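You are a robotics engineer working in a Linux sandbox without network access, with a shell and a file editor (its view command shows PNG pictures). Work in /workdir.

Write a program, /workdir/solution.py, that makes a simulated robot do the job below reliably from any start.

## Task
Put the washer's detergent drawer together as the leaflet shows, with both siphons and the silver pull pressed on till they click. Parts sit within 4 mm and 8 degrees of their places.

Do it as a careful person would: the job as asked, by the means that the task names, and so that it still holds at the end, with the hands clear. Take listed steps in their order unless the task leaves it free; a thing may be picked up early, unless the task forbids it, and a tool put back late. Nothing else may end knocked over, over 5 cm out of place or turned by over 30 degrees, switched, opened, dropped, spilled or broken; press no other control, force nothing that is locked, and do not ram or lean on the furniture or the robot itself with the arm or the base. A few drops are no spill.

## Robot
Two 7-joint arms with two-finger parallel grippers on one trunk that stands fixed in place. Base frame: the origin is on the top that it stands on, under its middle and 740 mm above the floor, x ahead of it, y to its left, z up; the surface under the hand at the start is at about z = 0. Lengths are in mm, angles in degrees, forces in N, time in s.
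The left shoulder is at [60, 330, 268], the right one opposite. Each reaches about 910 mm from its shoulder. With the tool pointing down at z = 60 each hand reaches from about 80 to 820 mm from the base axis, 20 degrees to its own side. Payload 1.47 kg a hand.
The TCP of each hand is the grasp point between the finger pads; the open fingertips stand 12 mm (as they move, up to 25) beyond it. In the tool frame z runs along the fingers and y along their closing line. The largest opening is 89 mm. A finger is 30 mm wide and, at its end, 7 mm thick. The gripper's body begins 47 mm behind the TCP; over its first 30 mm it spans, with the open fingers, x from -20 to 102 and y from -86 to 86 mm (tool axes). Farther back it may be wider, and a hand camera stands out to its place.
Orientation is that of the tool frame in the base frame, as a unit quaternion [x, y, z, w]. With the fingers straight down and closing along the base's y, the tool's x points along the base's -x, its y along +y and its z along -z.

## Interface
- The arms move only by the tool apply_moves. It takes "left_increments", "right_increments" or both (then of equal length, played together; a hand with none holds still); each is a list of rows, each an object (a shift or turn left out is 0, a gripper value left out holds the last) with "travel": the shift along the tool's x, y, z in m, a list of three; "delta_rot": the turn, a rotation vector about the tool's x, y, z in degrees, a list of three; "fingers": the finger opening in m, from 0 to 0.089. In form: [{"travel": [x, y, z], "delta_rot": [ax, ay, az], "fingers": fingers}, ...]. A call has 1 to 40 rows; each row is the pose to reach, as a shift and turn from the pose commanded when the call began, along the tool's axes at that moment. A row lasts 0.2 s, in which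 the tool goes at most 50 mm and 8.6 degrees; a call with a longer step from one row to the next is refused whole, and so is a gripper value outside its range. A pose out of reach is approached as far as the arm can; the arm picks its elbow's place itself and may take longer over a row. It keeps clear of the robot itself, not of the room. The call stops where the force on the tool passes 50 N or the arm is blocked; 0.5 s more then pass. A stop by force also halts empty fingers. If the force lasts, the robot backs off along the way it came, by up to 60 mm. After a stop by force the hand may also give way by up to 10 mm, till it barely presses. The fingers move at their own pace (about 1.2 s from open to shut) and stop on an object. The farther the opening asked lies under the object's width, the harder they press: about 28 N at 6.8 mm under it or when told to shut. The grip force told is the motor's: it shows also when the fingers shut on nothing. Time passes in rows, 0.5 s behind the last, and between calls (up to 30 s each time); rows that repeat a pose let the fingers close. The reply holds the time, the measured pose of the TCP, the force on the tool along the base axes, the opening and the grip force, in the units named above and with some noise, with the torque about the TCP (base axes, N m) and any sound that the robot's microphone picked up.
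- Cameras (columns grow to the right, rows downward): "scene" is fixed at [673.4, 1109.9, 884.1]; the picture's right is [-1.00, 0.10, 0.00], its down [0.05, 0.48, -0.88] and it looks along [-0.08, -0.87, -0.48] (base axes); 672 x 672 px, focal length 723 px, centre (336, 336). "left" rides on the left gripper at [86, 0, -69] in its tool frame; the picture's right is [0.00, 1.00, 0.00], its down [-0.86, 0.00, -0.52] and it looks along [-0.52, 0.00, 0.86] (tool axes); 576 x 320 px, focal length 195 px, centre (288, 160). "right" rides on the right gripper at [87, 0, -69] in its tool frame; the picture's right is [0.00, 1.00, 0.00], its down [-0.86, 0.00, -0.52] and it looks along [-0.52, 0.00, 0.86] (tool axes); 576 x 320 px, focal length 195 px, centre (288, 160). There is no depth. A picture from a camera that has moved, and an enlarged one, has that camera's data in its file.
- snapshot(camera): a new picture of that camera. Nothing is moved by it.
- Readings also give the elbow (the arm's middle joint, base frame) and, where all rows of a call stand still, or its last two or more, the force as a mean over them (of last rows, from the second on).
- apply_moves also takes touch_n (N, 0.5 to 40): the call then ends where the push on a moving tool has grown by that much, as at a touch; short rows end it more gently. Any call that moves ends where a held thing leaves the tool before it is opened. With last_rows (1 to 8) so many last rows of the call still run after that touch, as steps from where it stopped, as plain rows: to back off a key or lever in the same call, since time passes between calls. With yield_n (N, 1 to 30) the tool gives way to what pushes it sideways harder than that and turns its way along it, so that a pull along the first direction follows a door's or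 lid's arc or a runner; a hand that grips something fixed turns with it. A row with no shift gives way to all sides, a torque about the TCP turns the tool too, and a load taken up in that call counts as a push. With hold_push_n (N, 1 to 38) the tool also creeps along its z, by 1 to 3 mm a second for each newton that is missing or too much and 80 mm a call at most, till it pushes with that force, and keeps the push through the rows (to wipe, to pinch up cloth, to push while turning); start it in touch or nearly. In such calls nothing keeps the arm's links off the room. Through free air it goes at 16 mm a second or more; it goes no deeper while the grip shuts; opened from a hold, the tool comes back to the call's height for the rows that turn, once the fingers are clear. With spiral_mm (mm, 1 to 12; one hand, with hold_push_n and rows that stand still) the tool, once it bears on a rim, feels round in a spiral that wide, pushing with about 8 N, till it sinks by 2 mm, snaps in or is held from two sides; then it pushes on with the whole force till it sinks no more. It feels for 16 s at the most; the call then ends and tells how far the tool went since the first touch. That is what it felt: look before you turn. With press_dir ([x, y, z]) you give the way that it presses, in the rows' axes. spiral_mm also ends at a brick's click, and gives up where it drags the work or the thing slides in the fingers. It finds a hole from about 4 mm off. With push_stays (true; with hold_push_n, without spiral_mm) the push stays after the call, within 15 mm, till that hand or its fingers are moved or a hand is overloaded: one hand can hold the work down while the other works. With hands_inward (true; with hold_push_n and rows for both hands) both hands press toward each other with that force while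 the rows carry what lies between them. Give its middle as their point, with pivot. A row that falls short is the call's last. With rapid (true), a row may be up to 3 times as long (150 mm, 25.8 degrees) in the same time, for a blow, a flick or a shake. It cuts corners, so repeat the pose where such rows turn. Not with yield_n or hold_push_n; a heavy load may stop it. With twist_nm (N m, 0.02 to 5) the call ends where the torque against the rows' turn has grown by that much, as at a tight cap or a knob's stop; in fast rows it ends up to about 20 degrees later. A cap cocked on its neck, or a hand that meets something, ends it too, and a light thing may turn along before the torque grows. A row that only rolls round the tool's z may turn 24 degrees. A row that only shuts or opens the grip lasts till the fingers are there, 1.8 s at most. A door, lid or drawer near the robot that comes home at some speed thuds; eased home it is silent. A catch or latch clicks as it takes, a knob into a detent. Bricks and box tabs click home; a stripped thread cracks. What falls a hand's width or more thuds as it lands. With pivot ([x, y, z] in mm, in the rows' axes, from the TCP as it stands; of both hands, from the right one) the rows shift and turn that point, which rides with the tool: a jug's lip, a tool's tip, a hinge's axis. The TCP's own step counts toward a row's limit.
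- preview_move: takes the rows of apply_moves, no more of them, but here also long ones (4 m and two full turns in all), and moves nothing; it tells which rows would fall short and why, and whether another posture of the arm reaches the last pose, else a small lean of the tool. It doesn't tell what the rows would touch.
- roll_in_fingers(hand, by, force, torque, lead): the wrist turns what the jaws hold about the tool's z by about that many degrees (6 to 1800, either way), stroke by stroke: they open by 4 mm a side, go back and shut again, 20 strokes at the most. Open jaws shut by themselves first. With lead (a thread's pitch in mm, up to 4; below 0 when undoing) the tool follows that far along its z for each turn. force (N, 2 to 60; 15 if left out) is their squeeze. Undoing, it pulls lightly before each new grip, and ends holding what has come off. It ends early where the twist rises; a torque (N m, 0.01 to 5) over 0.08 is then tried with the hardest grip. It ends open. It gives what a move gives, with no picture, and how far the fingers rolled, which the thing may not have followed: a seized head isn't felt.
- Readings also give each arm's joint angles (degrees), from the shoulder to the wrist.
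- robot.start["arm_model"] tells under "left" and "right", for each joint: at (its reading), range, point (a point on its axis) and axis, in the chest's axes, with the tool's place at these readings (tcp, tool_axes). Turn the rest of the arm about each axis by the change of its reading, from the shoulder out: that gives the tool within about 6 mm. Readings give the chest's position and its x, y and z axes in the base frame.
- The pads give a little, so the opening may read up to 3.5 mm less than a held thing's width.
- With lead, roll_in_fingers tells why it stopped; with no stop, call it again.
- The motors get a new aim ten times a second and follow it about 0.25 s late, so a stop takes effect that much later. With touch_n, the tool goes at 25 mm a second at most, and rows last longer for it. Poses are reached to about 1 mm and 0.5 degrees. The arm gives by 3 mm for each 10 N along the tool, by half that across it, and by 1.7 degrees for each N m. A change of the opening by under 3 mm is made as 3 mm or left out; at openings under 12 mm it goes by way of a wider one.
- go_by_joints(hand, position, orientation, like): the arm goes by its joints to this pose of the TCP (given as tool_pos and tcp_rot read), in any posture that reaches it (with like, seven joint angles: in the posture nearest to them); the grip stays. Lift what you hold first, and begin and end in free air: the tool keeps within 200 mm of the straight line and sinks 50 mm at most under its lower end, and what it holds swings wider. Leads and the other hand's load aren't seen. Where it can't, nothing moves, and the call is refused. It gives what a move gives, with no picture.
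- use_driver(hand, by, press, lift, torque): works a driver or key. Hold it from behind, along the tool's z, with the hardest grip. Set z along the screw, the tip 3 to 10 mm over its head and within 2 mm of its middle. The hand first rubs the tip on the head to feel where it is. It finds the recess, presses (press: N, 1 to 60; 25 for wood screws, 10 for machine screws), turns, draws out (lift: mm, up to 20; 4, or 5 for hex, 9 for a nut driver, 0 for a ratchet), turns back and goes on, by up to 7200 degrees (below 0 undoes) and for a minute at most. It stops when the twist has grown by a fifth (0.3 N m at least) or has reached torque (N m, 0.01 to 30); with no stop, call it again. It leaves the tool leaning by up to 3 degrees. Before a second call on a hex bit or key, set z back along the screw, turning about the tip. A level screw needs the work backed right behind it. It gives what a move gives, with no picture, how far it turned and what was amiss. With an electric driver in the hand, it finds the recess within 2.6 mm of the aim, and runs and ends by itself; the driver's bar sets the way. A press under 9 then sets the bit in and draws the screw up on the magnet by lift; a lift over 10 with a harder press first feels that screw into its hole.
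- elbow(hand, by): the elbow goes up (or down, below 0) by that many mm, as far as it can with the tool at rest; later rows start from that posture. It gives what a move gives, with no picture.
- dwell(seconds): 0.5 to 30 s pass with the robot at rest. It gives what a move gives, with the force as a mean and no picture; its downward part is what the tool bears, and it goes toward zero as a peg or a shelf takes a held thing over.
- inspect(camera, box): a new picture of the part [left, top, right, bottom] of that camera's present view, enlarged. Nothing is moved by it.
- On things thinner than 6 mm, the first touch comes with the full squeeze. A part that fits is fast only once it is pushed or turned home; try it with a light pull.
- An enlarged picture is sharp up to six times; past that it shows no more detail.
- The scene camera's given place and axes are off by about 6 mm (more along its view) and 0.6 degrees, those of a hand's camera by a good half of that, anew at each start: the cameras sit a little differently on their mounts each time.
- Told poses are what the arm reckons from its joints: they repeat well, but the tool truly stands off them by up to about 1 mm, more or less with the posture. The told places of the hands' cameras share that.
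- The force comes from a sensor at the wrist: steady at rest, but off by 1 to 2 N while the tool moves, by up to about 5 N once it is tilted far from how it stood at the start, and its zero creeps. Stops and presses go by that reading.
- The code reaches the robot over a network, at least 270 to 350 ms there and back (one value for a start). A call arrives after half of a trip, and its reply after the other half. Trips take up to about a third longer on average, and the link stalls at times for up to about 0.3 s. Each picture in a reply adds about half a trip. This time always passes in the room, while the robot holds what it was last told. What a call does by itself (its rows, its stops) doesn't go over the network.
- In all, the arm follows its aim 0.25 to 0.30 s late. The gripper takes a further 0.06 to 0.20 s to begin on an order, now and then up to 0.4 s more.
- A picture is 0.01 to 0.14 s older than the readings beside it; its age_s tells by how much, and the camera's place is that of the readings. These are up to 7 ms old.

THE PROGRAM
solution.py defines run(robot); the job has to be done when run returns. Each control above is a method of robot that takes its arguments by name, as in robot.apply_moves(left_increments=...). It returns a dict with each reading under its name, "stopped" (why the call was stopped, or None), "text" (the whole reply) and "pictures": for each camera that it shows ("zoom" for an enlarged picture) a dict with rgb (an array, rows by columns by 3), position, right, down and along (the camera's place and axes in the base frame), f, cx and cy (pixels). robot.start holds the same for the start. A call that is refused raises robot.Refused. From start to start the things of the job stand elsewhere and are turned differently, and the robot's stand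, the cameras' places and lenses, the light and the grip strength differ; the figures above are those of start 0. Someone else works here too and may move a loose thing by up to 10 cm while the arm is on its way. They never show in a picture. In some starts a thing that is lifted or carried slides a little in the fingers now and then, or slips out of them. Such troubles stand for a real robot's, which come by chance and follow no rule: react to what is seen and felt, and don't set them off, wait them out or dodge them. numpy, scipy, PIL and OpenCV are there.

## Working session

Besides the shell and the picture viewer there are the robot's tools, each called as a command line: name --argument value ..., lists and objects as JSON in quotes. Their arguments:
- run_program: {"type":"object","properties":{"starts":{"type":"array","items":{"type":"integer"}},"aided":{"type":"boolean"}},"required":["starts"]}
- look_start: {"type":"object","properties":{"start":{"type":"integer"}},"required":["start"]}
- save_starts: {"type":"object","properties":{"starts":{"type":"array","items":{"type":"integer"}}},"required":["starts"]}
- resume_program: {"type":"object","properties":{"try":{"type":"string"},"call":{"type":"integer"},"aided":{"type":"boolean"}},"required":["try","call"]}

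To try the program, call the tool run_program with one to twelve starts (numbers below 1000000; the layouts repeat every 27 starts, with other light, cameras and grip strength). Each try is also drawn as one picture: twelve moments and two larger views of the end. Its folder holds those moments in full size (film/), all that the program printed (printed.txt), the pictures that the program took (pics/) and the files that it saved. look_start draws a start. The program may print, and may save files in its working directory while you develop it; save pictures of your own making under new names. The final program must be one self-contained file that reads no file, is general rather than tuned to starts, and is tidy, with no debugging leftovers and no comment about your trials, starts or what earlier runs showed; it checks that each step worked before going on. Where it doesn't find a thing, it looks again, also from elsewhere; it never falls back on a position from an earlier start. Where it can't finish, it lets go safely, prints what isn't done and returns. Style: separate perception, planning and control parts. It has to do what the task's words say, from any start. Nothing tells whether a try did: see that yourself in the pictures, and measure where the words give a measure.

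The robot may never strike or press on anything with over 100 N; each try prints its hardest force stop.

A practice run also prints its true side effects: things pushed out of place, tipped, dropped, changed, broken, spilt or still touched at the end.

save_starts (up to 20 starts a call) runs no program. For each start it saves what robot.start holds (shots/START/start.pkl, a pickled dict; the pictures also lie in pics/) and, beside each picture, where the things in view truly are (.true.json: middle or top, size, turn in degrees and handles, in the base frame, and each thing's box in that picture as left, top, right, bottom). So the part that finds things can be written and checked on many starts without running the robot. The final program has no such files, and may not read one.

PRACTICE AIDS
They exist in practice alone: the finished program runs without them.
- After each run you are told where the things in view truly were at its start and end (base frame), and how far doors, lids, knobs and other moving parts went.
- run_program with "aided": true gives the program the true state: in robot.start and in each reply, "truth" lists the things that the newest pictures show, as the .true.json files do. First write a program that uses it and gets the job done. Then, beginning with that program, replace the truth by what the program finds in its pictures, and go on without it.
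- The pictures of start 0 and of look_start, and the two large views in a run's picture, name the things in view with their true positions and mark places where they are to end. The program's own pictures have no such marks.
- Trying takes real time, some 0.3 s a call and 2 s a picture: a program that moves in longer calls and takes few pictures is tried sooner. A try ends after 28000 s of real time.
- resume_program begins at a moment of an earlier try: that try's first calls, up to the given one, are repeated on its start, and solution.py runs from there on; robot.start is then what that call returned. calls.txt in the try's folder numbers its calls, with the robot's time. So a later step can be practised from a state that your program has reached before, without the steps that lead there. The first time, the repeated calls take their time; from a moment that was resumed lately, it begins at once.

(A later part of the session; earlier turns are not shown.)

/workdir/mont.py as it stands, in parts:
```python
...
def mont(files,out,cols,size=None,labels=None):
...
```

run_program --starts '[1000,1001,1002,1003,1004,1005,1006,1007,1008]'

```text
start 1000: the program ran to its end; ended at 914 s after 501 calls; force stops 0; side effects: none; picture: runs/027_start1000/film.png
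truly, at the start (base frame, mm): detergent drawer shell middle [542.0, 7.0, 20.0], turned 86.0 degrees; teal flap middle [604.0, -199.0, 35.0], turned 92.0 degrees; dark sieve middle [607.0, -299.0, 35.0], turned 92.0 degrees; orange flap middle [615.0, 195.0, 35.0], turned 90.0 degrees; gel cup middle [481.0, 216.0, 32.0], turned -180.0 degrees; slotted cover middle [455.0, 295.0, 27.0], turned 90.0 degrees; release catch middle [657.0, 159.0, 32.0], turned -53.0 degrees; drawer front panel middle [432.0, -255.0, 43.0], turned 92.0 degrees; blue siphon middle [671.0, 273.0, 14.0], turned -55.0 degrees; pink siphon middle [563.0, 166.0, 20.0], turned -49.0 degrees; silver drawer pull middle [506.0, -195.0, 19.0], turned -147.0 degrees; panel board middle [531.0, -252.0, 11.0], turned 92.0 degrees; detergent drawer leaflet middle [212.0, 45.0, 133.0], turned 85.0 degrees
truly, at the end (base frame, mm): detergent drawer shell middle [542.0, 5.0, 20.0], turned 87.0 degrees; teal flap middle [538.0, -45.0, 31.0], turned 87.0 degrees; dark sieve middle [470.0, -41.0, 31.0], turned 87.0 degrees; orange flap middle [571.0, 63.0, 31.0], turned 87.0 degrees; gel cup middle [597.0, -50.0, 28.0], turned -93.0 degrees; slotted cover middle [601.0, 11.0, 44.0], turned 87.0 degrees; release catch middle [518.0, 16.0, 28.0], turned -93.0 degrees; drawer front panel middle [661.0, -3.0, 36.0], turned 87.0 degrees; blue siphon middle [465.0, 19.0, 32.0], turned -105.0 degrees; pink siphon middle [490.0, 67.0, 32.0], turned 45.0 degrees; silver drawer pull middle [670.0, -3.0, 60.0], turned 87.0 degrees
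The drawer is put together.

start 1001: the program ran to its end; ended at 1050 s after 532 calls; force stops 0; side effects: none; picture: runs/027_start1001/film.png
truly, at the start (base frame, mm): detergent drawer shell middle [547.0, 29.0, 20.0], turned 109.0 degrees; teal flap middle [605.0, -170.0, 35.0], turned 90.0 degrees; dark sieve middle [605.0, -270.0, 35.0], turned 90.0 degrees; orange flap middle [615.0, 245.0, 35.0], turned 90.0 degrees; gel cup middle [445.0, 245.0, 32.0], turned 90.0 degrees; slotted cover middle [415.0, 353.0, 24.0], turned -43.0 degrees; release catch middle [699.0, 355.0, 7.0], turned -77.0 degrees; drawer front panel middle [530.0, -221.0, 43.0], turned 91.0 degrees; blue siphon middle [538.0, 279.0, 18.0], turned -112.0 degrees; pink siphon middle [519.0, 212.0, 19.0], turned -169.0 degrees; silver drawer pull middle [675.0, -265.0, 16.0], turned -95.0 degrees; insert board middle [530.0, 295.0, 11.0], turned 90.0 degrees; detergent drawer leaflet middle [218.0, 24.0, 133.0], turned 92.0 degrees
truly, at the end (base frame, mm): detergent drawer shell middle [547.0, 28.0, 20.0], turned 109.0 degrees; teal flap middle [562.0, -20.0, 31.0], turned 109.0 degrees; dark sieve middle [496.0, -42.0, 31.0], turned 109.0 degrees; orange flap middle [551.0, 93.0, 31.0], turned 109.0 degrees; gel cup middle [618.0, -1.0, 28.0], turned -71.0 degrees; slotted cover middle [599.0, 57.0, 44.0], turned -71.0 degrees; release catch middle [520.0, 29.0, 28.0], turned -71.0 degrees; drawer front panel middle [659.0, 67.0, 36.0], turned 109.0 degrees; blue siphon middle [470.0, 12.0, 32.0], turned 92.0 degrees; pink siphon middle [475.0, 67.0, 32.0], turned -148.0 degrees; silver drawer pull middle [668.0, 71.0, 60.0], turned 109.0 degrees
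The drawer is put together.

start 1002: the program ran to its end; ended at 911 s after 507 calls; force stops 0; side effects: none; picture: runs/027_start1002/film.png
truly, at the start (base frame, mm): detergent drawer shell middle [520.0, 23.0, 20.0], turned 78.0 degrees; teal flap middle [605.0, -170.0, 35.0], turned 90.0 degrees; dark sieve middle [605.0, -270.0, 35.0], turned 90.0 degrees; orange flap middle [605.0, 243.0, 35.0], turned 94.0 degrees; gel cup middle [435.0, 231.0, 32.0], turned 94.0 degrees; slotted cover middle [438.0, 332.0, 27.0], turned 94.0 degrees; release catch middle [632.0, 250.0, 32.0], turned 108.0 degrees; drawer front panel middle [487.0, -194.0, 43.0], turned 92.0 degrees; blue siphon middle [556.0, 296.0, 18.0], turned -99.0 degrees; pink siphon middle [513.0, 307.0, 20.0], turned 114.0 degrees; silver drawer pull middle [557.0, -239.0, 19.0], turned 97.0 degrees; detergent drawer leaflet middle [209.0, -71.0, 133.0], turned 92.0 degrees; insert board middle [516.0, 287.0, 11.0], turned 94.0 degrees; panel board middle [530.0, -220.0, 11.0], turned 90.0 degrees
truly, at the end (base frame, mm): detergent drawer shell middle [521.0, 23.0, 20.0], turned 78.0 degrees; teal flap middle [509.0, -26.0, 31.0], turned 78.0 degrees; dark sieve middle [443.0, -11.0, 31.0], turned 78.0 degrees; orange flap middle [558.0, 77.0, 31.0], turned 78.0 degrees; gel cup middle [568.0, -37.0, 28.0], turned 77.0 degrees; slotted cover middle [581.0, 21.0, 44.0], turned 78.0 degrees; release catch middle [498.0, 38.0, 28.0], turned -102.0 degrees; drawer front panel middle [638.0, -1.0, 36.0], turned 78.0 degrees; blue siphon middle [447.0, 49.0, 32.0], turned 75.0 degrees; pink siphon middle [480.0, 93.0, 32.0], turned -116.0 degrees; silver drawer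 pull middle [647.0, -3.0, 60.0], turned 78.0 degrees; insert board middle [516.0, 287.0, 11.0], turned 94.0 degrees
The drawer is put together.

start 1003: the program ran to its end; ended at 1442 s after 687 calls; force stops 0; side effects: none; picture: runs/027_start1003/film.png
truly, at the start (base frame, mm): detergent drawer shell middle [561.0, 140.0, 20.0], turned 101.0 degrees; teal flap middle [605.0, -70.0, 35.0], turned 90.0 degrees; dark sieve middle [605.0, -170.0, 35.0], turned 90.0 degrees; orange flap middle [615.0, 345.0, 35.0], turned 90.0 degrees; gel cup middle [445.0, 345.0, 32.0], turned 90.0 degrees; slotted cover middle [530.0, 350.0, 19.0], turned -96.0 degrees; release catch middle [583.0, 409.0, 32.0], turned 90.0 degrees; drawer front panel middle [451.0, -179.0, 43.0], turned 75.0 degrees; blue siphon middle [698.0, 484.0, 10.0], turned -159.0 degrees; pink siphon middle [512.0, 427.0, 20.0], turned 169.0 degrees; silver drawer pull middle [534.0, -193.0, 19.0], turned 111.0 degrees; detergent drawer leaflet middle [218.0, 50.0, 133.0], turned 98.0 degrees; panel board middle [530.0, -120.0, 11.0], turned 90.0 degrees; insert board middle [530.0, 395.0, 11.0], turned 90.0 degrees
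truly, at the end (base frame, mm): detergent drawer shell middle [562.0, 139.0, 20.0], turned 101.0 degrees; teal flap middle [606.0, -70.0, 35.0], turned 90.0 degrees; dark sieve middle [606.0, -170.0, 35.0], turned 90.0 degrees; orange flap middle [615.0, 345.0, 35.0], turned 90.0 degrees; gel cup middle [445.0, 345.0, 32.0], turned 90.0 degrees; slotted cover middle [530.0, 350.0, 19.0], turned -96.0 degrees; release catch middle [583.0, 409.0, 32.0], turned 90.0 degrees; drawer front panel middle [452.0, -180.0, 43.0], turned 75.0 degrees; blue siphon middle [506.0, -68.0, 32.0], turned -167.0 degrees; pink siphon middle [497.0, 188.0, 32.0], turned -76.0 degrees; silver drawer pull middle [534.0, -193.0, 19.0], turned 111.0 degrees; detergent drawer leaflet middle [218.0, 50.0, 133.0], turned 98.0 degrees; insert board middle [530.0, 395.0, 11.0], turned 90.0 degrees
e tool; the commanded pose is now the measured one.
The blue siphon: the lift was stopped in row 6 (right hand): the held thing left the tool; the commanded pose is now the measured one.
The blue siphon: there is no place for it.
The blue siphon: there is no place for it.
The blue siphon: there is no place for it.
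The blue siphon: there is no place for it.
The blue siphon: the approach was stopped in row 13 (right hand): the force on the tool changed by as much as was asked; the commanded pose now lies on the row's line, as far along as the tool got.
The blue siphon: the approach was stopped in row 12 (right hand): the force on the tool changed by as much as was asked; the commanded pose now lies on the row's line, as far along as the tool got.
The blue siphon: the approach was stopped in row 12 (right hand): the force on the tool changed by as much as was asked; the commanded pose now lies on the row's line, as far along as the tool got.
The blue siphon: the approach was stopped in row 12 (right hand): the force on the tool changed by as much as was asked; the commanded pose now lies on the row's line, as far along as the tool got.
The blue siphon: the approach was stopped in row 13 (right hand): the force on the tool changed by as much as was asked; the commanded pose now lies on the row's line, as far along as the tool got.
The blue siphon: the approach was stopped in row 13 (right hand): the force on the tool changed by as much as was asked; the commanded pose now lies on the row's line, as far along as the tool got.
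The blue siphon: the approach was stopped in row 14 (right hand): the force on the tool changed by as much as was asked; the commanded pose now lies on the row's line, as far along as the tool got.
The blue siphon: the approach was stopped in row 5 (right hand): the force on the tool changed by as much as was asked; the commanded pose now lies on the row's line, as far along as the tool got.
The blue siphon: the approach was stopped in row 5 (right hand): the force on the tool changed by as much as was asked; the commanded pose now lies on the row's line, as far along as the tool got.
The blue siphon: the approach was stopped in row 5 (right hand): the force on the tool changed by as much as was asked; the commanded pose now lies on the row's line, as far along as the tool got.
Stopped: the blue siphon won't go in.
Not fitted: blue siphon, release catch, orange flap, teal flap, dark sieve, slotted cover, gel cup, front panel, silver pull.

start 1004: the program ran to its end; ended at 1286 s after 676 calls; force stops 0; side effects: none; picture: runs/027_start1004/film.png
truly, at the start (base frame, mm): detergent drawer shell middle [559.0, -57.0, 20.0], turned -85.0 degrees; teal flap middle [606.0, -248.0, 35.0], turned 93.0 degrees; dark sieve middle [612.0, -348.0, 35.0], turned 93.0 degrees; orange flap middle [615.0, 145.0, 35.0], turned 90.0 degrees; gel cup middle [445.0, 145.0, 32.0], turned 90.0 degrees; slotted cover middle [575.0, 216.0, 19.0], turned -91.0 degrees; release catch middle [572.0, 120.0, 32.0], turned -93.0 degrees; drawer front panel middle [435.0, -308.0, 43.0], turned 93.0 degrees; blue siphon middle [662.0, 204.0, 16.0], turned -79.0 degrees; pink siphon middle [691.0, 166.0, 12.0], turned 9.0 degrees; silver drawer pull middle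 [510.0, -281.0, 19.0], turned -22.0 degrees; panel board middle [534.0, -303.0, 11.0], turned 93.0 degrees; insert board middle [530.0, 195.0, 11.0], turned 90.0 degrees; detergent drawer leaflet middle [210.0, -3.0, 133.0], turned 84.0 degrees
truly, at the end (base frame, mm): detergent drawer shell middle [569.0, -58.0, 20.0], turned -83.0 degrees; teal flap middle [565.0, -7.0, 31.0], turned 97.0 degrees; dark sieve middle [633.0, 0.0, 31.0], turned 97.0 degrees; orange flap middle [551.0, -120.0, 31.0], turned 97.0 degrees; gel cup middle [505.0, -14.0, 28.0], turned 97.0 degrees; slotted cover middle [512.0, -74.0, 44.0], turned -83.0 degrees; release catch middle [595.0, -65.0, 28.0], turned -83.0 degrees; drawer front panel middle [450.0, -72.0, 36.0], turned -83.0 degrees; blue siphon middle [647.0, -59.0, 32.0], turned 82.0 degrees; pink siphon middle [630.0, -111.0, 32.0], turned -28.0 degrees; silver drawer pull middle [441.0, -73.0, 60.0], turned -84.0 degrees; panel board middle [534.0, -303.0, 11.0], turned 93.0 degrees
The front panel: it doesn't find its way in.
The front panel: it doesn't find its way in.
The front panel: it doesn't find its way in.
The drawer is put together.

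start 1005: the program ran to its end; ended at 1201 s after 627 calls; force stops 0; side effects: none; picture: runs/027_start1005/film.png
truly, at the start (base frame, mm): detergent drawer shell middle [555.0, -35.0, 20.0], turned 91.0 degrees; teal flap middle [596.0, -265.0, 35.0], turned 90.0 degrees; dark sieve middle [596.0, -365.0, 35.0], turned 90.0 degrees; orange flap middle [615.0, 145.0, 35.0], turned 90.0 degrees; gel cup middle [445.0, 145.0, 32.0], turned 90.0 degrees; slotted cover middle [418.0, 245.0, 25.0], turned -11.0 degrees; release catch middle [639.0, 167.0, 32.0], turned -93.0 degrees; drawer front panel middle [396.0, -438.0, 35.0], turned 154.0 degrees; blue siphon middle [549.0, 198.0, 18.0], turned -142.0 degrees; pink siphon middle [589.0, 250.0, 20.0], turned 69.0 degrees; silver drawer pull middle [674.0, -338.0, 16.0], turned -95.0 degrees; detergent drawer leaflet middle [216.0, 51.0, 133.0], turned 89.0 degrees; panel board middle [521.0, -315.0, 11.0], turned 90.0 degrees; insert board middle [530.0, 195.0, 11.0], turned 90.0 degrees
truly, at the end (base frame, mm): detergent drawer shell middle [556.0, -36.0, 20.0], turned 91.0 degrees; teal flap middle [555.0, -86.0, 31.0], turned 91.0 degrees; dark sieve middle [486.0, -87.0, 31.0], turned 91.0 degrees; orange flap middle [580.0, 24.0, 31.0], turned 91.0 degrees; gel cup middle [614.0, -85.0, 28.0], turned 91.0 degrees; slotted cover middle [614.0, -24.0, 44.0], turned -89.0 degrees; release catch middle [530.0, -26.0, 28.0], turned -89.0 degrees; drawer front panel middle [675.0, -35.0, 36.0], turned 91.0 degrees; blue siphon middle [477.0, -27.0, 32.0], turned -117.0 degrees; pink siphon middle [500.0, 23.0, 32.0], turned -115.0 degrees; silver drawer pull middle [684.0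, -35.0, 60.0], turned 91.0 degrees; panel board middle [520.0, -315.0, 11.0], turned 90.0 degrees
The pink siphon: it is no longer there.
The drawer is put together.

start 1006: the program ran to its end; ended at 1156 s after 625 calls; force stops 0; side effects: none; picture: runs/027_start1006/film.png
truly, at the start (base frame, mm): detergent drawer shell middle [521.0, -24.0, 20.0], turned 96.0 degrees; teal flap middle [610.0, -209.0, 35.0], turned 93.0 degrees; dark sieve middle [614.0, -309.0, 35.0], turned 93.0 degrees; orange flap middle [605.0, 188.0, 35.0], turned 89.0 degrees; gel cup middle [446.0, 172.0, 32.0], turned -136.0 degrees; slotted cover middle [447.0, 290.0, 27.0], turned 89.0 degrees; release catch middle [643.0, 263.0, 32.0], turned -5.0 degrees; drawer front panel middle [438.0, -267.0, 43.0], turned 93.0 degrees; blue siphon middle [566.0, 240.0, 18.0], turned 31.0 degrees; pink siphon middle [520.0, 232.0, 20.0], turned -98.0 degrees; silver drawer pull middle [488.0, -263.0, 19.0], turned 97.0 degrees; panel board middle [537.0, -263.0, 11.0], turned 93.0 degrees; detergent drawer leaflet middle [212.0, -26.0, 133.0], turned 91.0 degrees; insert board middle [521.0, 239.0, 11.0], turned 89.0 degrees
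truly, at the end (base frame, mm): detergent drawer shell middle [523.0, -22.0, 20.0], turned 96.0 degrees; teal flap middle [526.0, -71.0, 31.0], turned 97.0 degrees; dark sieve middle [459.0, -79.0, 31.0], turned 97.0 degrees; orange flap middle [541.0, 40.0, 31.0], turned -84.0 degrees; gel cup middle [586.0, -64.0, 28.0], turned 96.0 degrees; slotted cover middle [579.0, -5.0, 44.0], turned 97.0 degrees; release catch middle [496.0, -15.0, 28.0], turned -84.0 degrees; drawer front panel middle [641.0, -9.0, 36.0], turned 96.0 degrees; blue siphon middle [444.0, -20.0, 32.0], turned 157.0 degrees; pink siphon middle [461.0, 32.0, 32.0], turned 178.0 degrees; silver drawer pull middle [650.0, -8.0, 60.0], turned 96.0 degrees
The drawer is put together.

start 1007: the program ran to its end; ended at 1220 s after 640 calls; force stops 0; side effects: none; picture: runs/027_start1007/film.png
truly, at the start (base frame, mm): detergent drawer shell middle [530.0, 22.0, 20.0], turned 91.0 degrees; teal flap middle [602.0, -166.0, 35.0], turned 89.0 degrees; dark sieve middle [600.0, -266.0, 35.0], turned 89.0 degrees; orange flap middle [615.0, 245.0, 35.0], turned 90.0 degrees; gel cup middle [445.0, 245.0, 32.0], turned 90.0 degrees; slotted cover middle [677.0, 195.0, 16.0], turned 6.0 degrees; release catch middle [696.0, 309.0, 7.0], turned -60.0 degrees; drawer front panel middle [456.0, -229.0, 43.0], turned -94.0 degrees; blue siphon middle [620.0, 350.0, 18.0], turned -1.0 degrees; pink siphon middle [528.0, 318.0, 20.0], turned -155.0 degrees; silver drawer pull middle [545.0, -314.0, 19.0], turned 115.0 degrees; insert board middle [530.0, 295.0, 11.0], turned 90.0 degrees; detergent drawer leaflet middle [199.0, 35.0, 133.0], turned 92.0 degrees; panel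 board middle [526.0, -215.0, 11.0], turned 89.0 degrees
truly, at the end (base frame, mm): detergent drawer shell middle [531.0, 23.0, 20.0], turned 91.0 degrees; teal flap middle [529.0, -27.0, 31.0], turned 91.0 degrees; dark sieve middle [461.0, -27.0, 31.0], turned 91.0 degrees; orange flap middle [555.0, 83.0, 31.0], turned 91.0 degrees; gel cup middle [589.0, -27.0, 28.0], turned 91.0 degrees; slotted cover middle [589.0, 34.0, 44.0], turned -89.0 degrees; release catch middle [505.0, 32.0, 28.0], turned -89.0 degrees; drawer front panel middle [649.0, 23.0, 36.0], turned 91.0 degrees; blue siphon middle [452.0, 32.0, 32.0], turned 150.0 degrees; pink siphon middle [475.0, 82.0, 32.0], turned 86.0 degrees; silver drawer pull middle [659.0, 23.0, 60.0], turned 91.0 degrees; insert board middle [530.0, 295.0, 11.0], turned 90.0 degrees
The teal flap: the lift was stopped in row 6 (right hand): the held thing left the tool; the commanded pose is now the measured one.
The teal flap: it doesn't find its way in.
The drawer is put together.

start 1008: the program ran to its end; ended at 1146 s after 612 calls; force stops 0; side effects: none; picture: runs/027_start1008/film.png
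truly, at the start (base frame, mm): detergent drawer shell middle [568.0, -64.0, 20.0], turned 164.0 degrees; teal flap middle [605.0, -270.0, 35.0], turned 90.0 degrees; dark sieve middle [605.0, -370.0, 35.0], turned 90.0 degrees; orange flap middle [615.0, 145.0, 35.0], turned 90.0 degrees; gel cup middle [445.0, 145.0, 32.0], turned 90.0 degrees; slotted cover middle [437.0, 240.0, 27.0], turned 18.0 degrees; release catch middle [690.0, 323.0, 7.0], turned 126.0 degrees; drawer front panel middle [388.0, -434.0, 35.0], turned 134.0 degrees; blue siphon middle [612.0, 215.0, 18.0], turned -149.0 degrees; pink siphon middle [577.0, 148.0, 20.0], turned 61.0 degrees; silver drawer pull middle [544.0, -288.0, 19.0], turned -91.0 degrees; insert board middle [530.0, 195.0, 11.0], turned 90.0 degrees; detergent drawer leaflet middle [201.0, -40.0, 133.0], turned 78.0 degrees; panel board middle [530.0, -320.0, 11.0], turned 90.0 degrees
truly, at the end (base frame, mm): detergent drawer shell middle [568.0, -67.0, 20.0], turned 164.0 degrees; teal flap middle [616.0, -82.0, 31.0], turned 164.0 degrees; dark sieve middle [597.0, -148.0, 31.0], turned 164.0 degrees; orange flap middle [518.0, -27.0, 31.0], turned -16.0 degrees; gel cup middle [632.0, -24.0, 28.0], turned 164.0 degrees; slotted cover middle [574.0, -8.0, 44.0], turned -16.0 degrees; release catch middle [552.0, -88.0, 28.0], turned 165.0 degrees; drawer front panel middle [601.0, 48.0, 36.0], turned 164.0 degrees; blue siphon middle [537.0, -139.0, 32.0], turned 36.0 degrees; pink siphon middle [495.0, -104.0, 32.0], turned 158.0 degrees; silver drawer pull middle [604.0, 57.0, 60.0], turned 164.0 degrees; detergent drawer leaflet middle [201.0, -40.0, 133.0], turned 78.0 degrees; panel board middle [529.0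, -320.0, 11.0], turned 90.0 degrees
The release catch: it doesn't find its way in.
The drawer is put together.
```

```bash
cd /workdir && cat runs/027_start1003/printed.txt | cut -c1-200 && ls runs/027_start1003 && ls runs/027_start1003/pics | wc -l && wc -l runs/027_start1003/calls.txt && head -5 runs/027_start1003/calls.txt
```

```text
The pink siphon: the swing was stopped (left hand): the held thing left the tool; the commanded pose is now the measured one.
The blue siphon: the swing was stopped (right hand): the held thing left the tool; the commanded pose is now the measured one.
The blue siphon: the lift was stopped in row 6 (right hand): the held thing left the tool; the commanded pose is now the measured one.
The blue siphon: there is no place for it.
The blue siphon: there is no place for it.
The blue siphon: there is no place for it.
The blue siphon: there is no place for it.
The blue siphon: the approach was stopped in row 13 (right hand): the force on the tool changed by as much as was asked; the commanded pose now lies on the row's line, as far along as the tool got.
The blue siphon: the approach was stopped in row 12 (right hand): the force on the tool changed by as much as was asked; the commanded pose now lies on the row's line, as far along as the tool got.
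The blue siphon: the approach was stopped in row 12 (right hand): the force on the tool changed by as much as was asked; the commanded pose now lies on the row's line, as far along as the tool got.
The blue siphon: the approach was stopped in row 12 (right hand): the force on the tool changed by as much as was asked; the commanded pose now lies on the row's line, as far along as the tool got.
The blue siphon: the approach was stopped in row 13 (right hand): the force on the tool changed by as much as was asked; the commanded pose now lies on the row's line, as far along as the tool got.
The blue siphon: the approach was stopped in row 13 (right hand): the force on the tool changed by as much as was asked; the commanded pose now lies on the row's line, as far along as the tool got.
The blue siphon: the approach was stopped in row 14 (right hand): the force on the tool changed by as much as was asked; the commanded pose now lies on the row's line, as far along as the tool got.
The blue siphon: the approach was stopped in row 5 (right hand): the force on the tool changed by as much as was asked; the commanded pose now lies on the row's line, as far along as the tool got.
The blue siphon: the approach was stopped in row 5 (right hand): the force on the tool changed by as much as was asked; the commanded pose now lies on the row's line, as far along as the tool got.
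The blue siphon: the approach was stopped in row 5 (right hand): the force on the tool changed by as much as was asked; the commanded pose now lies on the row's line, as far along as the tool got.
Stopped: the blue siphon won't go in.
Not fitted: blue siphon, release catch, orange flap, teal flap, dark sieve, slotted cover, gel cup, front panel, silver pull.
calls.txt
film
film.png
pics
printed.txt
solution.py
412
687 runs/027_start1003/calls.txt
1 2.1 s apply_moves
2 3.7 s apply_moves
3 7.5 s go_by_joints
4 10.8 s go_by_joints
5 14.0 s go_by_joints
```

View /workdir/runs/027_start1003/film.png

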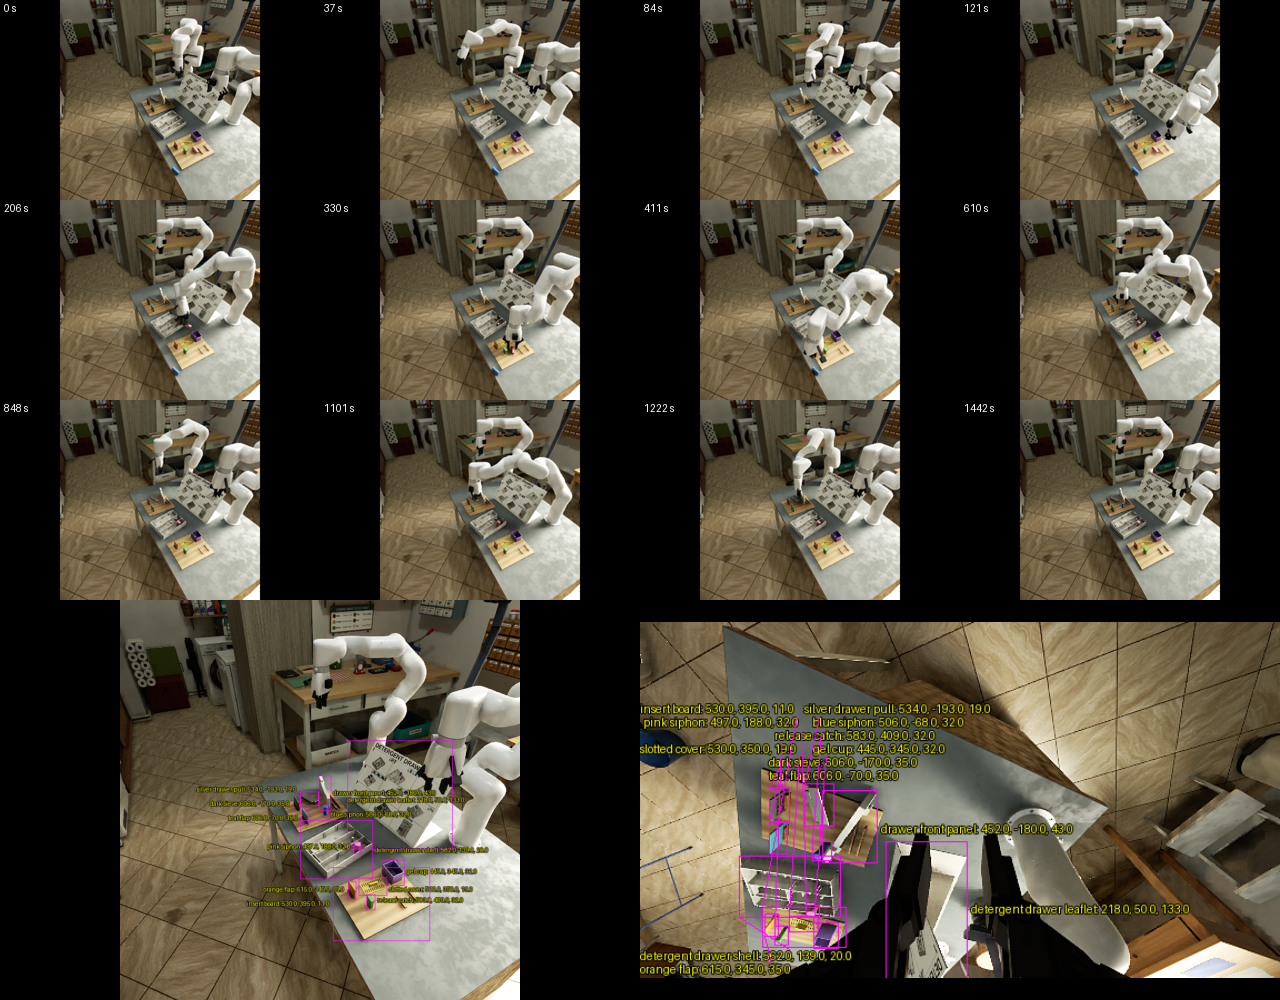

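```bash
cd /workdir && cp -r src src_ctx10b && python build.py dev
```

```text
2598 lines
```

run_program --starts '[1003,1004,1007,1008]' --aided true

```text
start 1003: the program ran to its end; ended at 1350 s after 719 calls; force stops 0; side effects: none; picture: runs/028_start1003/film.png
truly, at the start (base frame, mm): detergent drawer shell middle [561.0, 140.0, 20.0], turned 101.0 degrees; teal flap middle [605.0, -70.0, 35.0], turned 90.0 degrees; dark sieve middle [605.0, -170.0, 35.0], turned 90.0 degrees; orange flap middle [615.0, 345.0, 35.0], turned 90.0 degrees; gel cup middle [445.0, 345.0, 32.0], turned 90.0 degrees; slotted cover middle [530.0, 350.0, 19.0], turned -96.0 degrees; release catch middle [583.0, 409.0, 32.0], turned 90.0 degrees; drawer front panel middle [451.0, -179.0, 43.0], turned 75.0 degrees; blue siphon middle [698.0, 484.0, 10.0], turned -159.0 degrees; pink siphon middle [512.0, 427.0, 20.0], turned 169.0 degrees; silver drawer pull middle [534.0, -193.0, 19.0], turned 111.0 degrees; detergent drawer leaflet middle [218.0, 50.0, 133.0], turned 98.0 degrees; panel board middle [530.0, -120.0, 11.0], turned 90.0 degrees; insert board middle [530.0, 395.0, 11.0], turned 90.0 degrees
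truly, at the end (base frame, mm): detergent drawer shell middle [564.0, 141.0, 20.0], turned 102.0 degrees; teal flap middle [572.0, 92.0, 31.0], turned 102.0 degrees; dark sieve middle [506.0, 79.0, 31.0], turned 102.0 degrees; orange flap middle [577.0, 205.0, 31.0], turned 102.0 degrees; gel cup middle [631.0, 104.0, 28.0], turned -79.0 degrees; slotted cover middle [619.0, 163.0, 44.0], turned -78.0 degrees; release catch middle [537.0, 146.0, 28.0], turned 102.0 degrees; drawer front panel middle [681.0, 166.0, 36.0], turned 102.0 degrees; blue siphon middle [486.0, 135.0, 32.0], turned -143.0 degrees; pink siphon middle [498.0, 189.0, 32.0], turned -79.0 degrees; silver drawer pull middle [690.0, 168.0, 60.0], turned 102.0 degrees; insert board middle [530.0, 395.0, 11.0], turned 90.0 degrees; detergent drawer leaflet middle [218.0, 51.0, 133.0], turned 98.0 degrees
[206] The release catch: the swing was stopped (left hand): the held thing left the tool; the commanded pose is now the measured one.
[223] The release catch: it is no longer there.
[254] The release catch: the shell has moved.
[279] The release catch: the shell has moved.
[310] The release catch: it doesn't find its way in.
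[719] The drawer is put together.
[719] TRUE worst 2.0 mm silver pull, 2 deg; off: [] real 1723s

start 1004: the program ran to its end; ended at 981 s after 498 calls; force stops 0; side effects: none; picture: runs/028_start1004/film.png
truly, at the start (base frame, mm): detergent drawer shell middle [559.0, -57.0, 20.0], turned -85.0 degrees; teal flap middle [606.0, -248.0, 35.0], turned 93.0 degrees; dark sieve middle [612.0, -348.0, 35.0], turned 93.0 degrees; orange flap middle [615.0, 145.0, 35.0], turned 90.0 degrees; gel cup middle [445.0, 145.0, 32.0], turned 90.0 degrees; slotted cover middle [575.0, 216.0, 19.0], turned -91.0 degrees; release catch middle [572.0, 120.0, 32.0], turned -93.0 degrees; drawer front panel middle [435.0, -308.0, 43.0], turned 93.0 degrees; blue siphon middle [662.0, 204.0, 16.0], turned -79.0 degrees; pink siphon middle [691.0, 166.0, 12.0], turned 9.0 degrees; silver drawer pull middle [510.0, -281.0, 19.0], turned -22.0 degrees; panel board middle [534.0, -303.0, 11.0], turned 93.0 degrees; insert board middle [530.0, 195.0, 11.0], turned 90.0 degrees; detergent drawer leaflet middle [210.0, -3.0, 133.0], turned 84.0 degrees
truly, at the end (base frame, mm): detergent drawer shell middle [561.0, -56.0, 20.0], turned -85.0 degrees; teal flap middle [558.0, -7.0, 31.0], turned 95.0 degrees; dark sieve middle [626.0, 0.0, 31.0], turned 95.0 degrees; orange flap middle [542.0, -119.0, 31.0], turned 95.0 degrees; gel cup middle [498.0, -12.0, 28.0], turned 95.0 degrees; slotted cover middle [504.0, -72.0, 44.0], turned -85.0 degrees; release catch middle [586.0, -64.0, 28.0], turned -85.0 degrees; drawer front panel middle [442.0, -67.0, 36.0], turned -85.0 degrees; blue siphon middle [639.0, -59.0, 32.0], turned 80.0 degrees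; pink siphon middle [621.0, -111.0, 32.0], turned -22.0 degrees; silver drawer pull middle [432.0, -68.0, 60.0], turned -85.0 degrees; panel board middle [534.0, -303.0, 11.0], turned 93.0 degrees
[498] The drawer is put together.
[498] TRUE worst 2.7 mm silver pull, 2 deg; off: [] real 1157s

start 1007: the program ran to its end; ended at 1063 s after 571 calls; force stops 0; side effects: none; picture: runs/028_start1007/film.png
truly, at the start (base frame, mm): detergent drawer shell middle [530.0, 22.0, 20.0], turned 91.0 degrees; teal flap middle [602.0, -166.0, 35.0], turned 89.0 degrees; dark sieve middle [600.0, -266.0, 35.0], turned 89.0 degrees; orange flap middle [615.0, 245.0, 35.0], turned 90.0 degrees; gel cup middle [445.0, 245.0, 32.0], turned 90.0 degrees; slotted cover middle [677.0, 195.0, 16.0], turned 6.0 degrees; release catch middle [696.0, 309.0, 7.0], turned -60.0 degrees; drawer front panel middle [456.0, -229.0, 43.0], turned -94.0 degrees; blue siphon middle [620.0, 350.0, 18.0], turned -1.0 degrees; pink siphon middle [528.0, 318.0, 20.0], turned -155.0 degrees; silver drawer pull middle [545.0, -314.0, 19.0], turned 115.0 degrees; insert board middle [530.0, 295.0, 11.0], turned 90.0 degrees; detergent drawer leaflet middle [199.0, 35.0, 133.0], turned 92.0 degrees; panel board middle [526.0, -215.0, 11.0], turned 89.0 degrees
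truly, at the end (base frame, mm): detergent drawer shell middle [528.0, 24.0, 20.0], turned 91.0 degrees; teal flap middle [527.0, -25.0, 31.0], turned 91.0 degrees; dark sieve middle [460.0, -26.0, 31.0], turned 91.0 degrees; orange flap middle [553.0, 84.0, 31.0], turned 91.0 degrees; gel cup middle [587.0, -25.0, 28.0], turned 91.0 degrees; slotted cover middle [586.0, 35.0, 44.0], turned -89.0 degrees; release catch middle [504.0, 34.0, 28.0], turned -90.0 degrees; drawer front panel middle [648.0, 25.0, 36.0], turned 91.0 degrees; blue siphon middle [450.0, 33.0, 32.0], turned 53.0 degrees; pink siphon middle [473.0, 84.0, 32.0], turned 76.0 degrees; silver drawer pull middle [657.0, 25.0, 60.0], turned 91.0 degrees; insert board middle [530.0, 295.0, 11.0], turned 90.0 degrees
[263] The teal flap: the lift was stopped in row 5 (right hand): the held thing left the tool; the commanded pose is now the measured one.
[571] The drawer is put together.
[571] TRUE worst 2.4 mm silver pull, 2 deg; off: [] real 1275s

start 1008: the program ran to its end; ended at 1045 s after 561 calls; force stops 0; side effects: none; picture: runs/028_start1008/film.png
truly, at the start (base frame, mm): detergent drawer shell middle [568.0, -64.0, 20.0], turned 164.0 degrees; teal flap middle [605.0, -270.0, 35.0], turned 90.0 degrees; dark sieve middle [605.0, -370.0, 35.0], turned 90.0 degrees; orange flap middle [615.0, 145.0, 35.0], turned 90.0 degrees; gel cup middle [445.0, 145.0, 32.0], turned 90.0 degrees; slotted cover middle [437.0, 240.0, 27.0], turned 18.0 degrees; release catch middle [690.0, 323.0, 7.0], turned 126.0 degrees; drawer front panel middle [388.0, -434.0, 35.0], turned 134.0 degrees; blue siphon middle [612.0, 215.0, 18.0], turned -149.0 degrees; pink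 siphon middle [577.0, 148.0, 20.0], turned 61.0 degrees; silver drawer pull middle [544.0, -288.0, 19.0], turned -91.0 degrees; insert board middle [530.0, 195.0, 11.0], turned 90.0 degrees; detergent drawer leaflet middle [201.0, -40.0, 133.0], turned 78.0 degrees; panel board middle [530.0, -320.0, 11.0], turned 90.0 degrees
truly, at the end (base frame, mm): detergent drawer shell middle [568.0, -65.0, 20.0], turned 164.0 degrees; teal flap middle [616.0, -80.0, 31.0], turned 164.0 degrees; dark sieve middle [596.0, -146.0, 31.0], turned 164.0 degrees; orange flap middle [516.0, -25.0, 31.0], turned -16.0 degrees; gel cup middle [632.0, -23.0, 28.0], turned 164.0 degrees; slotted cover middle [574.0, -7.0, 44.0], turned -16.0 degrees; release catch middle [552.0, -87.0, 28.0], turned 165.0 degrees; drawer front panel middle [600.0, 49.0, 36.0], turned 164.0 degrees; blue siphon middle [537.0, -138.0, 32.0], turned 21.0 degrees; pink siphon middle [495.0, -102.0, 32.0], turned -114.0 degrees; silver drawer pull middle [603.0, 58.0, 60.0], turned 165.0 degrees; detergent drawer leaflet middle [201.0, -40.0, 133.0], turned 78.0 degrees; panel board middle [529.0, -320.0, 11.0], turned 90.0 degrees
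[561] The drawer is put together.
[561] TRUE worst 1.4 mm orange flap, 2 deg; off: [] real 1305s
```

```bash
cd /workdir && ls runs/027_start1003/pics | head -8; ls runs/027_start1003/pics | grep png | tr '\n' ' ' | cut -c1-3500; echo; cat runs/027_start1003/pics/$(ls runs/027_start1003/pics | grep json | sed -n 100p); echo; awk '{printf "%s:%s:%s ", $1,int($2),substr($4,1,2)}' runs/027_start1003/calls.txt | cut -c1500-9000; cat mont.py
```

```text
000_left.json
000_left.png
000_right.json
000_right.png
000_scene.json
000_scene.png
011_left.json
011_left.png
000_left.png 000_right.png 000_scene.png 011_left.png 013_left.png 016_left.png 020_right.png 022_right.png 025_right.png 028_right.png 030_right.png 034_right.png 037_right.png 039_right.png 042_right.png 044_right.png 050_left.png 054_left.png 056_left.png 060_left.png 063_left.png 065_left.png 068_left.png 073_zoom.png 075_zoom.png 079_zoom.png 080_right.png 081_left.png 085_zoom.png 087_zoom.png 089_zoom.png 090_left.png 091_right.png 097_zoom.png 102_zoom.png 114_zoom.png 117_zoom.png 119_zoom.png 120_left.png 121_right.png 126_zoom.png 130_zoom.png 136_zoom.png 146_zoom.png 148_zoom.png 150_zoom.png 151_left.png 152_right.png 159_zoom.png 165_zoom.png 170_zoom.png 171_zoom.png 174_zoom.png 176_zoom.png 192_zoom.png 202_zoom.png 203_zoom.png 206_zoom.png 209_zoom.png 212_zoom.png 213_left.png 214_right.png 219_zoom.png 224_zoom.png 233_zoom.png 237_zoom.png 243_zoom.png 253_zoom.png 255_zoom.png 258_zoom.png 259_left.png 262_left.png 264_left.png 266_zoom.png 268_zoom.png 272_zoom.png 273_left.png 274_right.png 279_zoom.png 283_zoom.png 286_zoom.png 298_zoom.png 300_zoom.png 303_zoom.png 304_right.png 305_left.png 311_zoom.png 319_zoom.png 321_zoom.png 323_zoom.png 324_right.png 326_right.png 329_right.png 332_zoom.png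 334_zoom.png 336_zoom.png 337_right.png 338_left.png 344_zoom.png 348_zoom.png 359_zoom.png 362_zoom.png 365_zoom.png 366_left.png 367_right.png 368_zoom.png 370_zoom.png 372_zoom.png 374_zoom.png 375_left.png 376_right.png 377_zoom.png 379_zoom.png 381_zoom.png 384_zoom.png 385_left.png 386_right.png 387_zoom.png 389_zoom.png 391_zoom.png 393_zoom.png 394_left.png 395_right.png 396_zoom.png 405_zoom.png 417_zoom.png 419_zoom.png 421_zoom.png 422_left.png 423_right.png 424_zoom.png 433_zoom.png 444_zoom.png 446_zoom.png 448_zoom.png 449_left.png 450_right.png 451_zoom.png 460_zoom.png 472_zoom.png 474_zoom.png 477_zoom.png 478_left.png 479_right.png 480_zoom.png 490_zoom.png 502_zoom.png 504_zoom.png 507_zoom.png 508_left.png 509_right.png 510_zoom.png 520_zoom.png 531_zoom.png 533_zoom.png 535_zoom.png 536_left.png 537_right.png 538_zoom.png 546_zoom.png 556_zoom.png 558_zoom.png 561_zoom.png 562_left.png 564_right.png 565_zoom.png 574_zoom.png 584_zoom.png 586_zoom.png 589_zoom.png 590_left.png 591_right.png 592_zoom.png 602_zoom.png 613_zoom.png 615_zoom.png 618_zoom.png 619_left.png 620_right.png 621_zoom.png 631_zoom.png 643_zoom.png 645_zoom.png 647_zoom.png 648_left.png 649_right.png 650_zoom.png 658_zoom.png 671_zoom.png 673_zoom.png 675_zoom.png 676_left.png 677_right.png 678_zoom.png 686_zoom.png 697_zoom.png 699_zoom.png 703_zoom.png 704_right.png 705_left.png 710_zoom.png 714_zoom.png 719_zoom.png 723_zoom.png 729_zoom.png 733_zoom.png 

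{"position": [420.4, -66.0, 147.0], "right": [0.2511, 0.968, -0.0012], "down": [0.8087, -0.2091, 0.5498], "along": [0.5319, -0.1392, -0.8353], "f": 562.8, "cx": 302.4, "cy": 115.4, "age_s": 0.043}
 151:356:ap 152:358:ap 153:361:ap 154:365:ap 155:367:ap 156:369:ap 157:371:ap 158:372:go 159:374:go 160:376:ap 161:379:ap 162:379:in 163:381:ap 164:384:ap 165:386:ap 166:387:ap 167:389:ap 168:390:ap 169:392:ap 170:394:ap 171:394:in 172:395:in 173:398:go 174:400:ap 175:400:in 176:404:go 177:407:go 178:408:in 179:410:go 180:411:in 181:412:sn 182:413:sn 183:445:go 184:447:ap 185:450:ap 186:450:in 187:453:ap 188:455:ap 189:457:ap 190:459:ap 191:460:in 192:463:ap 193:464:go 194:465:go 195:466:go 196:468:go 197:469:go 198:471:go 199:471:in 200:475:go 201:477:ap 202:481:ap 203:482:in 204:484:ap 205:486:ap 206:488:ap 207:490:ap 208:494:ap 209:494:in 210:497:go 211:499:go 212:500:go 213:502:ap 214:504:go 215:506:go 216:509:go 217:512:ap 218:512:in 219:514:go 220:515:in 221:516:go 222:518:ap 223:518:in 224:521:sn 225:523:go 226:523:sn 227:526:go 228:526:sn 229:530:go 230:530:in 231:532:go 232:532:in 233:534:ap 234:537:go 235:541:go 236:541:in 237:544:sn 238:545:sn 239:577:go 240:579:ap 241:582:ap 242:583:in 243:585:ap 244:588:ap 245:590:ap 246:590:in 247:594:ap 248:596:go 249:597:in 250:600:ap 251:602:ap 252:606:ap 253:607:ap 254:609:ap 255:611:ap 256:614:go 257:616:go 258:619:go 259:620:ap 260:621:in 261:623:go 262:624:in 263:627:go 264:630:go 265:630:in 266:633:sn 267:634:sn 268:639:go 269:642:go 270:643:ap 271:646:ap 272:647:in 273:650:ap 274:652:ap 275:653:ap 276:655:ap 277:657:ap 278:660:go 279:662:ap 280:662:in 281:665:go 282:665:in 283:667:go 284:667:in 285:670:sn 286:672:go 287:673:sn 288:675:go 289:676:sn 290:679:go 291:681:ap 292:681:in 293:683:go 294:684:in 295:686:go 296:687:in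 297:689:sn 298:690:sn 299:721:ap 300:724:go 301:726:ap 302:730:ap 303:730:in 304:733:ap 305:734:ap 306:736:ap 307:737:in 308:743:ap 309:745:ap 310:747:go 311:748:go 312:750:go 313:752:go 314:753:go 315:755:go 316:757:go 317:759:ap 318:759:in 319:762:go 320:762:in 321:767:go 322:770:go 323:770:in 324:773:sn 325:773:sn 326:774:in 327:781:go 328:781:in 329:784:go 330:784:in 331:787:go 332:787:in 333:790:sn 334:790:sn 335:791:in 336:798:go 337:799:in 338:801:go 339:802:in 340:804:go 341:804:in 342:807:sn 343:807:sn 344:808:in 345:811:go 346:811:in 347:814:go 348:814:in 349:816:go 350:816:in 351:819:sn 352:819:sn 353:820:in 354:824:go 355:826:go 356:827:go 357:828:go 358:829:go 359:831:go 360:832:go 361:834:go 362:834:in 363:839:ap 364:842:ap 365:843:go 366:845:go 367:846:go 368:847:go 369:849:go 370:850:go 371:851:go 372:854:go 373:854:in 374:857:go 375:857:in 376:861:go 377:861:in 378:864:sn 379:864:sn 380:865:in 381:870:go 382:872:go 383:873:go 384:875:go 385:876:go 386:877:go 387:879:go 388:880:go 389:880:in 390:884:ap 391:886:ap 392:889:go 393:890:go 394:892:go 395:893:go 396:894:go 397:895:go 398:897:go 399:898:in 400:900:go 401:900:in 402:903:go 403:903:in 404:906:sn 405:906:sn 406:907:in 407:912:go 408:914:go 409:915:go 410:916:go 411:917:go 412:919:go 413:920:go 414:922:go 415:922:in 416:926:ap 417:929:ap 418:930:go 419:932:go 420:933:go 421:934:go 422:936:go 423:937:go 424:939:go 425:942:go 426:942:in 427:945:go 428:946:in 429:950:go 430:953:go 431:954:in 432:956:sn 433:956:sn 434:957:in 435:962:go 436:964:go 437:966:go 438:967:go 439:968:go 440:970:go 441:971:go 442:973:go 443:974:go 444:974:in 445:978:ap 446:980:ap 447:982:go 448:984:go 449:985:go 450:986:go 451:988:go 452:989:go 453:990:go 454:993:go 455:993:in 456:997:go 457:997:in 458:1001:go 459:1005:go 460:1005:in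 461:1007:sn 462:1008:sn 463:1008:in 464:1013:go 465:1015:go 466:1017:go 467:1019:go 468:1021:go 469:1022:go 470:1024:go 471:1026:go 472:1028:go 473:1028:in 474:1032:ap 475:1034:ap 476:1036:go 477:1038:go 478:1039:go 479:1041:go 480:1042:go 481:1043:go 482:1045:go 483:1046:in 484:1048:go 485:1048:in 486:1051:go 487:1052:in 488:1054:sn 489:1054:sn 490:1055:in 491:1060:go 492:1062:go 493:1063:go 494:1064:go 495:1065:go 496:1067:go 497:1068:go 498:1069:in 499:1072:ap 500:1075:ap 501:1077:go 502:1079:go 503:1080:go 504:1082:go 505:1084:go 506:1085:go 507:1087:go 508:1087:in 509:1090:go 510:1090:in 511:1095:go 512:1098:go 513:1098:in 514:1100:sn 515:1101:sn 516:1101:in 517:1106:go 518:1108:go 519:1110:go 520:1111:go 521:1113:go 522:1115:go 523:1117:go 524:1119:go 525:1119:in 526:1124:ap 527:1127:ap 528:1130:go 529:1131:go 530:1132:go 531:1134:go 532:1135:go 533:1136:go 534:1139:go 535:1139:in 536:1143:go 537:1143:in 538:1147:go 539:1151:go 540:1151:in 541:1154:sn 542:1154:sn 543:1155:in 544:1159:go 545:1162:go 546:1164:go 547:1165:go 548:1166:go 549:1168:go 550:1169:go 551:1170:go 552:1171:in 553:1175:ap 554:1177:ap 555:1179:ap 556:1182:go 557:1183:go 558:1184:go 559:1186:go 560:1188:go 561:1190:go 562:1192:go 563:1192:in 564:1195:go 565:1195:in 566:1199:go 567:1203:go 568:1203:in 569:1205:sn 570:1206:sn 571:1206:in 572:1210:go 573:1213:go 574:1214:go 575:1216:go 576:1217:go 577:1218:go 578:1220:go 579:1222:go 580:1222:in 581:1227:ap 582:1229:ap 583:1232:ap 584:1233:ap 585:1235:go 586:1236:go 587:1238:go 588:1239:go 589:1240:go 590:1242:go 591:1244:go 592:1244:in 593:1246:go 594:1247:in 595:1250:go 596:1250:in 597:1252:sn 598:1253:sn 599:1253:in 600:1258:go 601:1260:go 602:1261:go 603:1263:go 604:1264:go 605:1265:go 606:1266:go 607:1267:in 608:1272:ap 609:1274:ap 610:1276:ap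 611:1278:ap 612:1279:go 613:1281:go 614:1283:go 615:1284:go 616:1285:go 617:1287:go 618:1290:go 619:1290:in 620:1292:go 621:1293:in 622:1296:go 623:1297:in 624:1299:sn 625:1300:sn 626:1300:in 627:1305:go 628:1307:go 629:1308:go 630:1309:go 631:1311:go 632:1312:go 633:1313:go 634:1314:in 635:1319:ap 636:1321:ap 637:1323:ap 638:1325:ap 639:1326:ap 640:1328:ap 641:1331:ap 642:1332:ap 643:1333:go 644:1335:ap 645:1335:in 646:1337:go 647:1337:in 648:1339:ap 649:1343:go 650:1345:ap 651:1345:in 652:1348:sn 653:1348:sn 654:1375:go 655:1378:ap 656:1380:ap 657:1381:in 658:1384:ap 659:1386:ap 660:1388:ap 661:1388:in 662:1391:ap 663:1393:go 664:1394:go 665:1395:ap 666:1396:in 667:1398:go 668:1400:ap 669:1404:ap 670:1405:in 671:1406:ap 672:1409:ap 673:1410:ap 674:1412:ap 675:1415:ap 676:1416:in 677:1420:go 678:1421:go 679:1423:go 680:1423:in 681:1428:ap 682:1430:ap 683:1434:ap 684:1435:ap 685:1437:ap 686:1439:ap 687:1441:go 
import sys
from PIL import Image, ImageDraw
def mont(files,out,cols,size=None,labels=None):
    ims=[Image.open(f).convert('RGB') if isinstance(f,str) else f for f in files]
    if size: ims=[i.resize((size,int(i.height*size/i.width)),Image.LANCZOS) for i in ims]
    w=max(i.width for i in ims);h=max(i.height for i in ims)
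    rows=(len(ims)+cols-1)//cols
    M=Image.new('RGB',(w*cols,h*rows))
    d=ImageDraw.Draw(M)
    for k,i in enumerate(ims):
        M.paste(i,(k%cols*w,k//cols*h))
        d.text((k%cols*w+3,k//cols*h+3),str(labels[k]) if labels else str(k),fill=(255,255,0))
    M.save(out)
if __name__=='__main__':
    mont(sys.argv[4:],sys.argv[1],int(sys.argv[2]),int(sys.argv[3]) or None)
```

```bash
cd /workdir && cat > pm.py <<'EOF'
"""pm.py run id,id,... [cols] [size]"""
import sys,glob
from mont import mont
ids=sys.argv[2].split(',')
fs=[glob.glob(f'runs/{sys.argv[1]}/pics/{int(i):03d}_*.png')[0] for i in ids]
mont(fs,'pics/m.png',int(sys.argv[3]) if len(sys.argv)>3 else 3,int(sys.argv[4]) if len(sys.argv)>4 else 500,ids)
EOF
python pm.py 027_start1003 332,334,336,344,348,359,362,365,368,377,387,396,405,424,433,460 4 420
```

```text
(no output)
```

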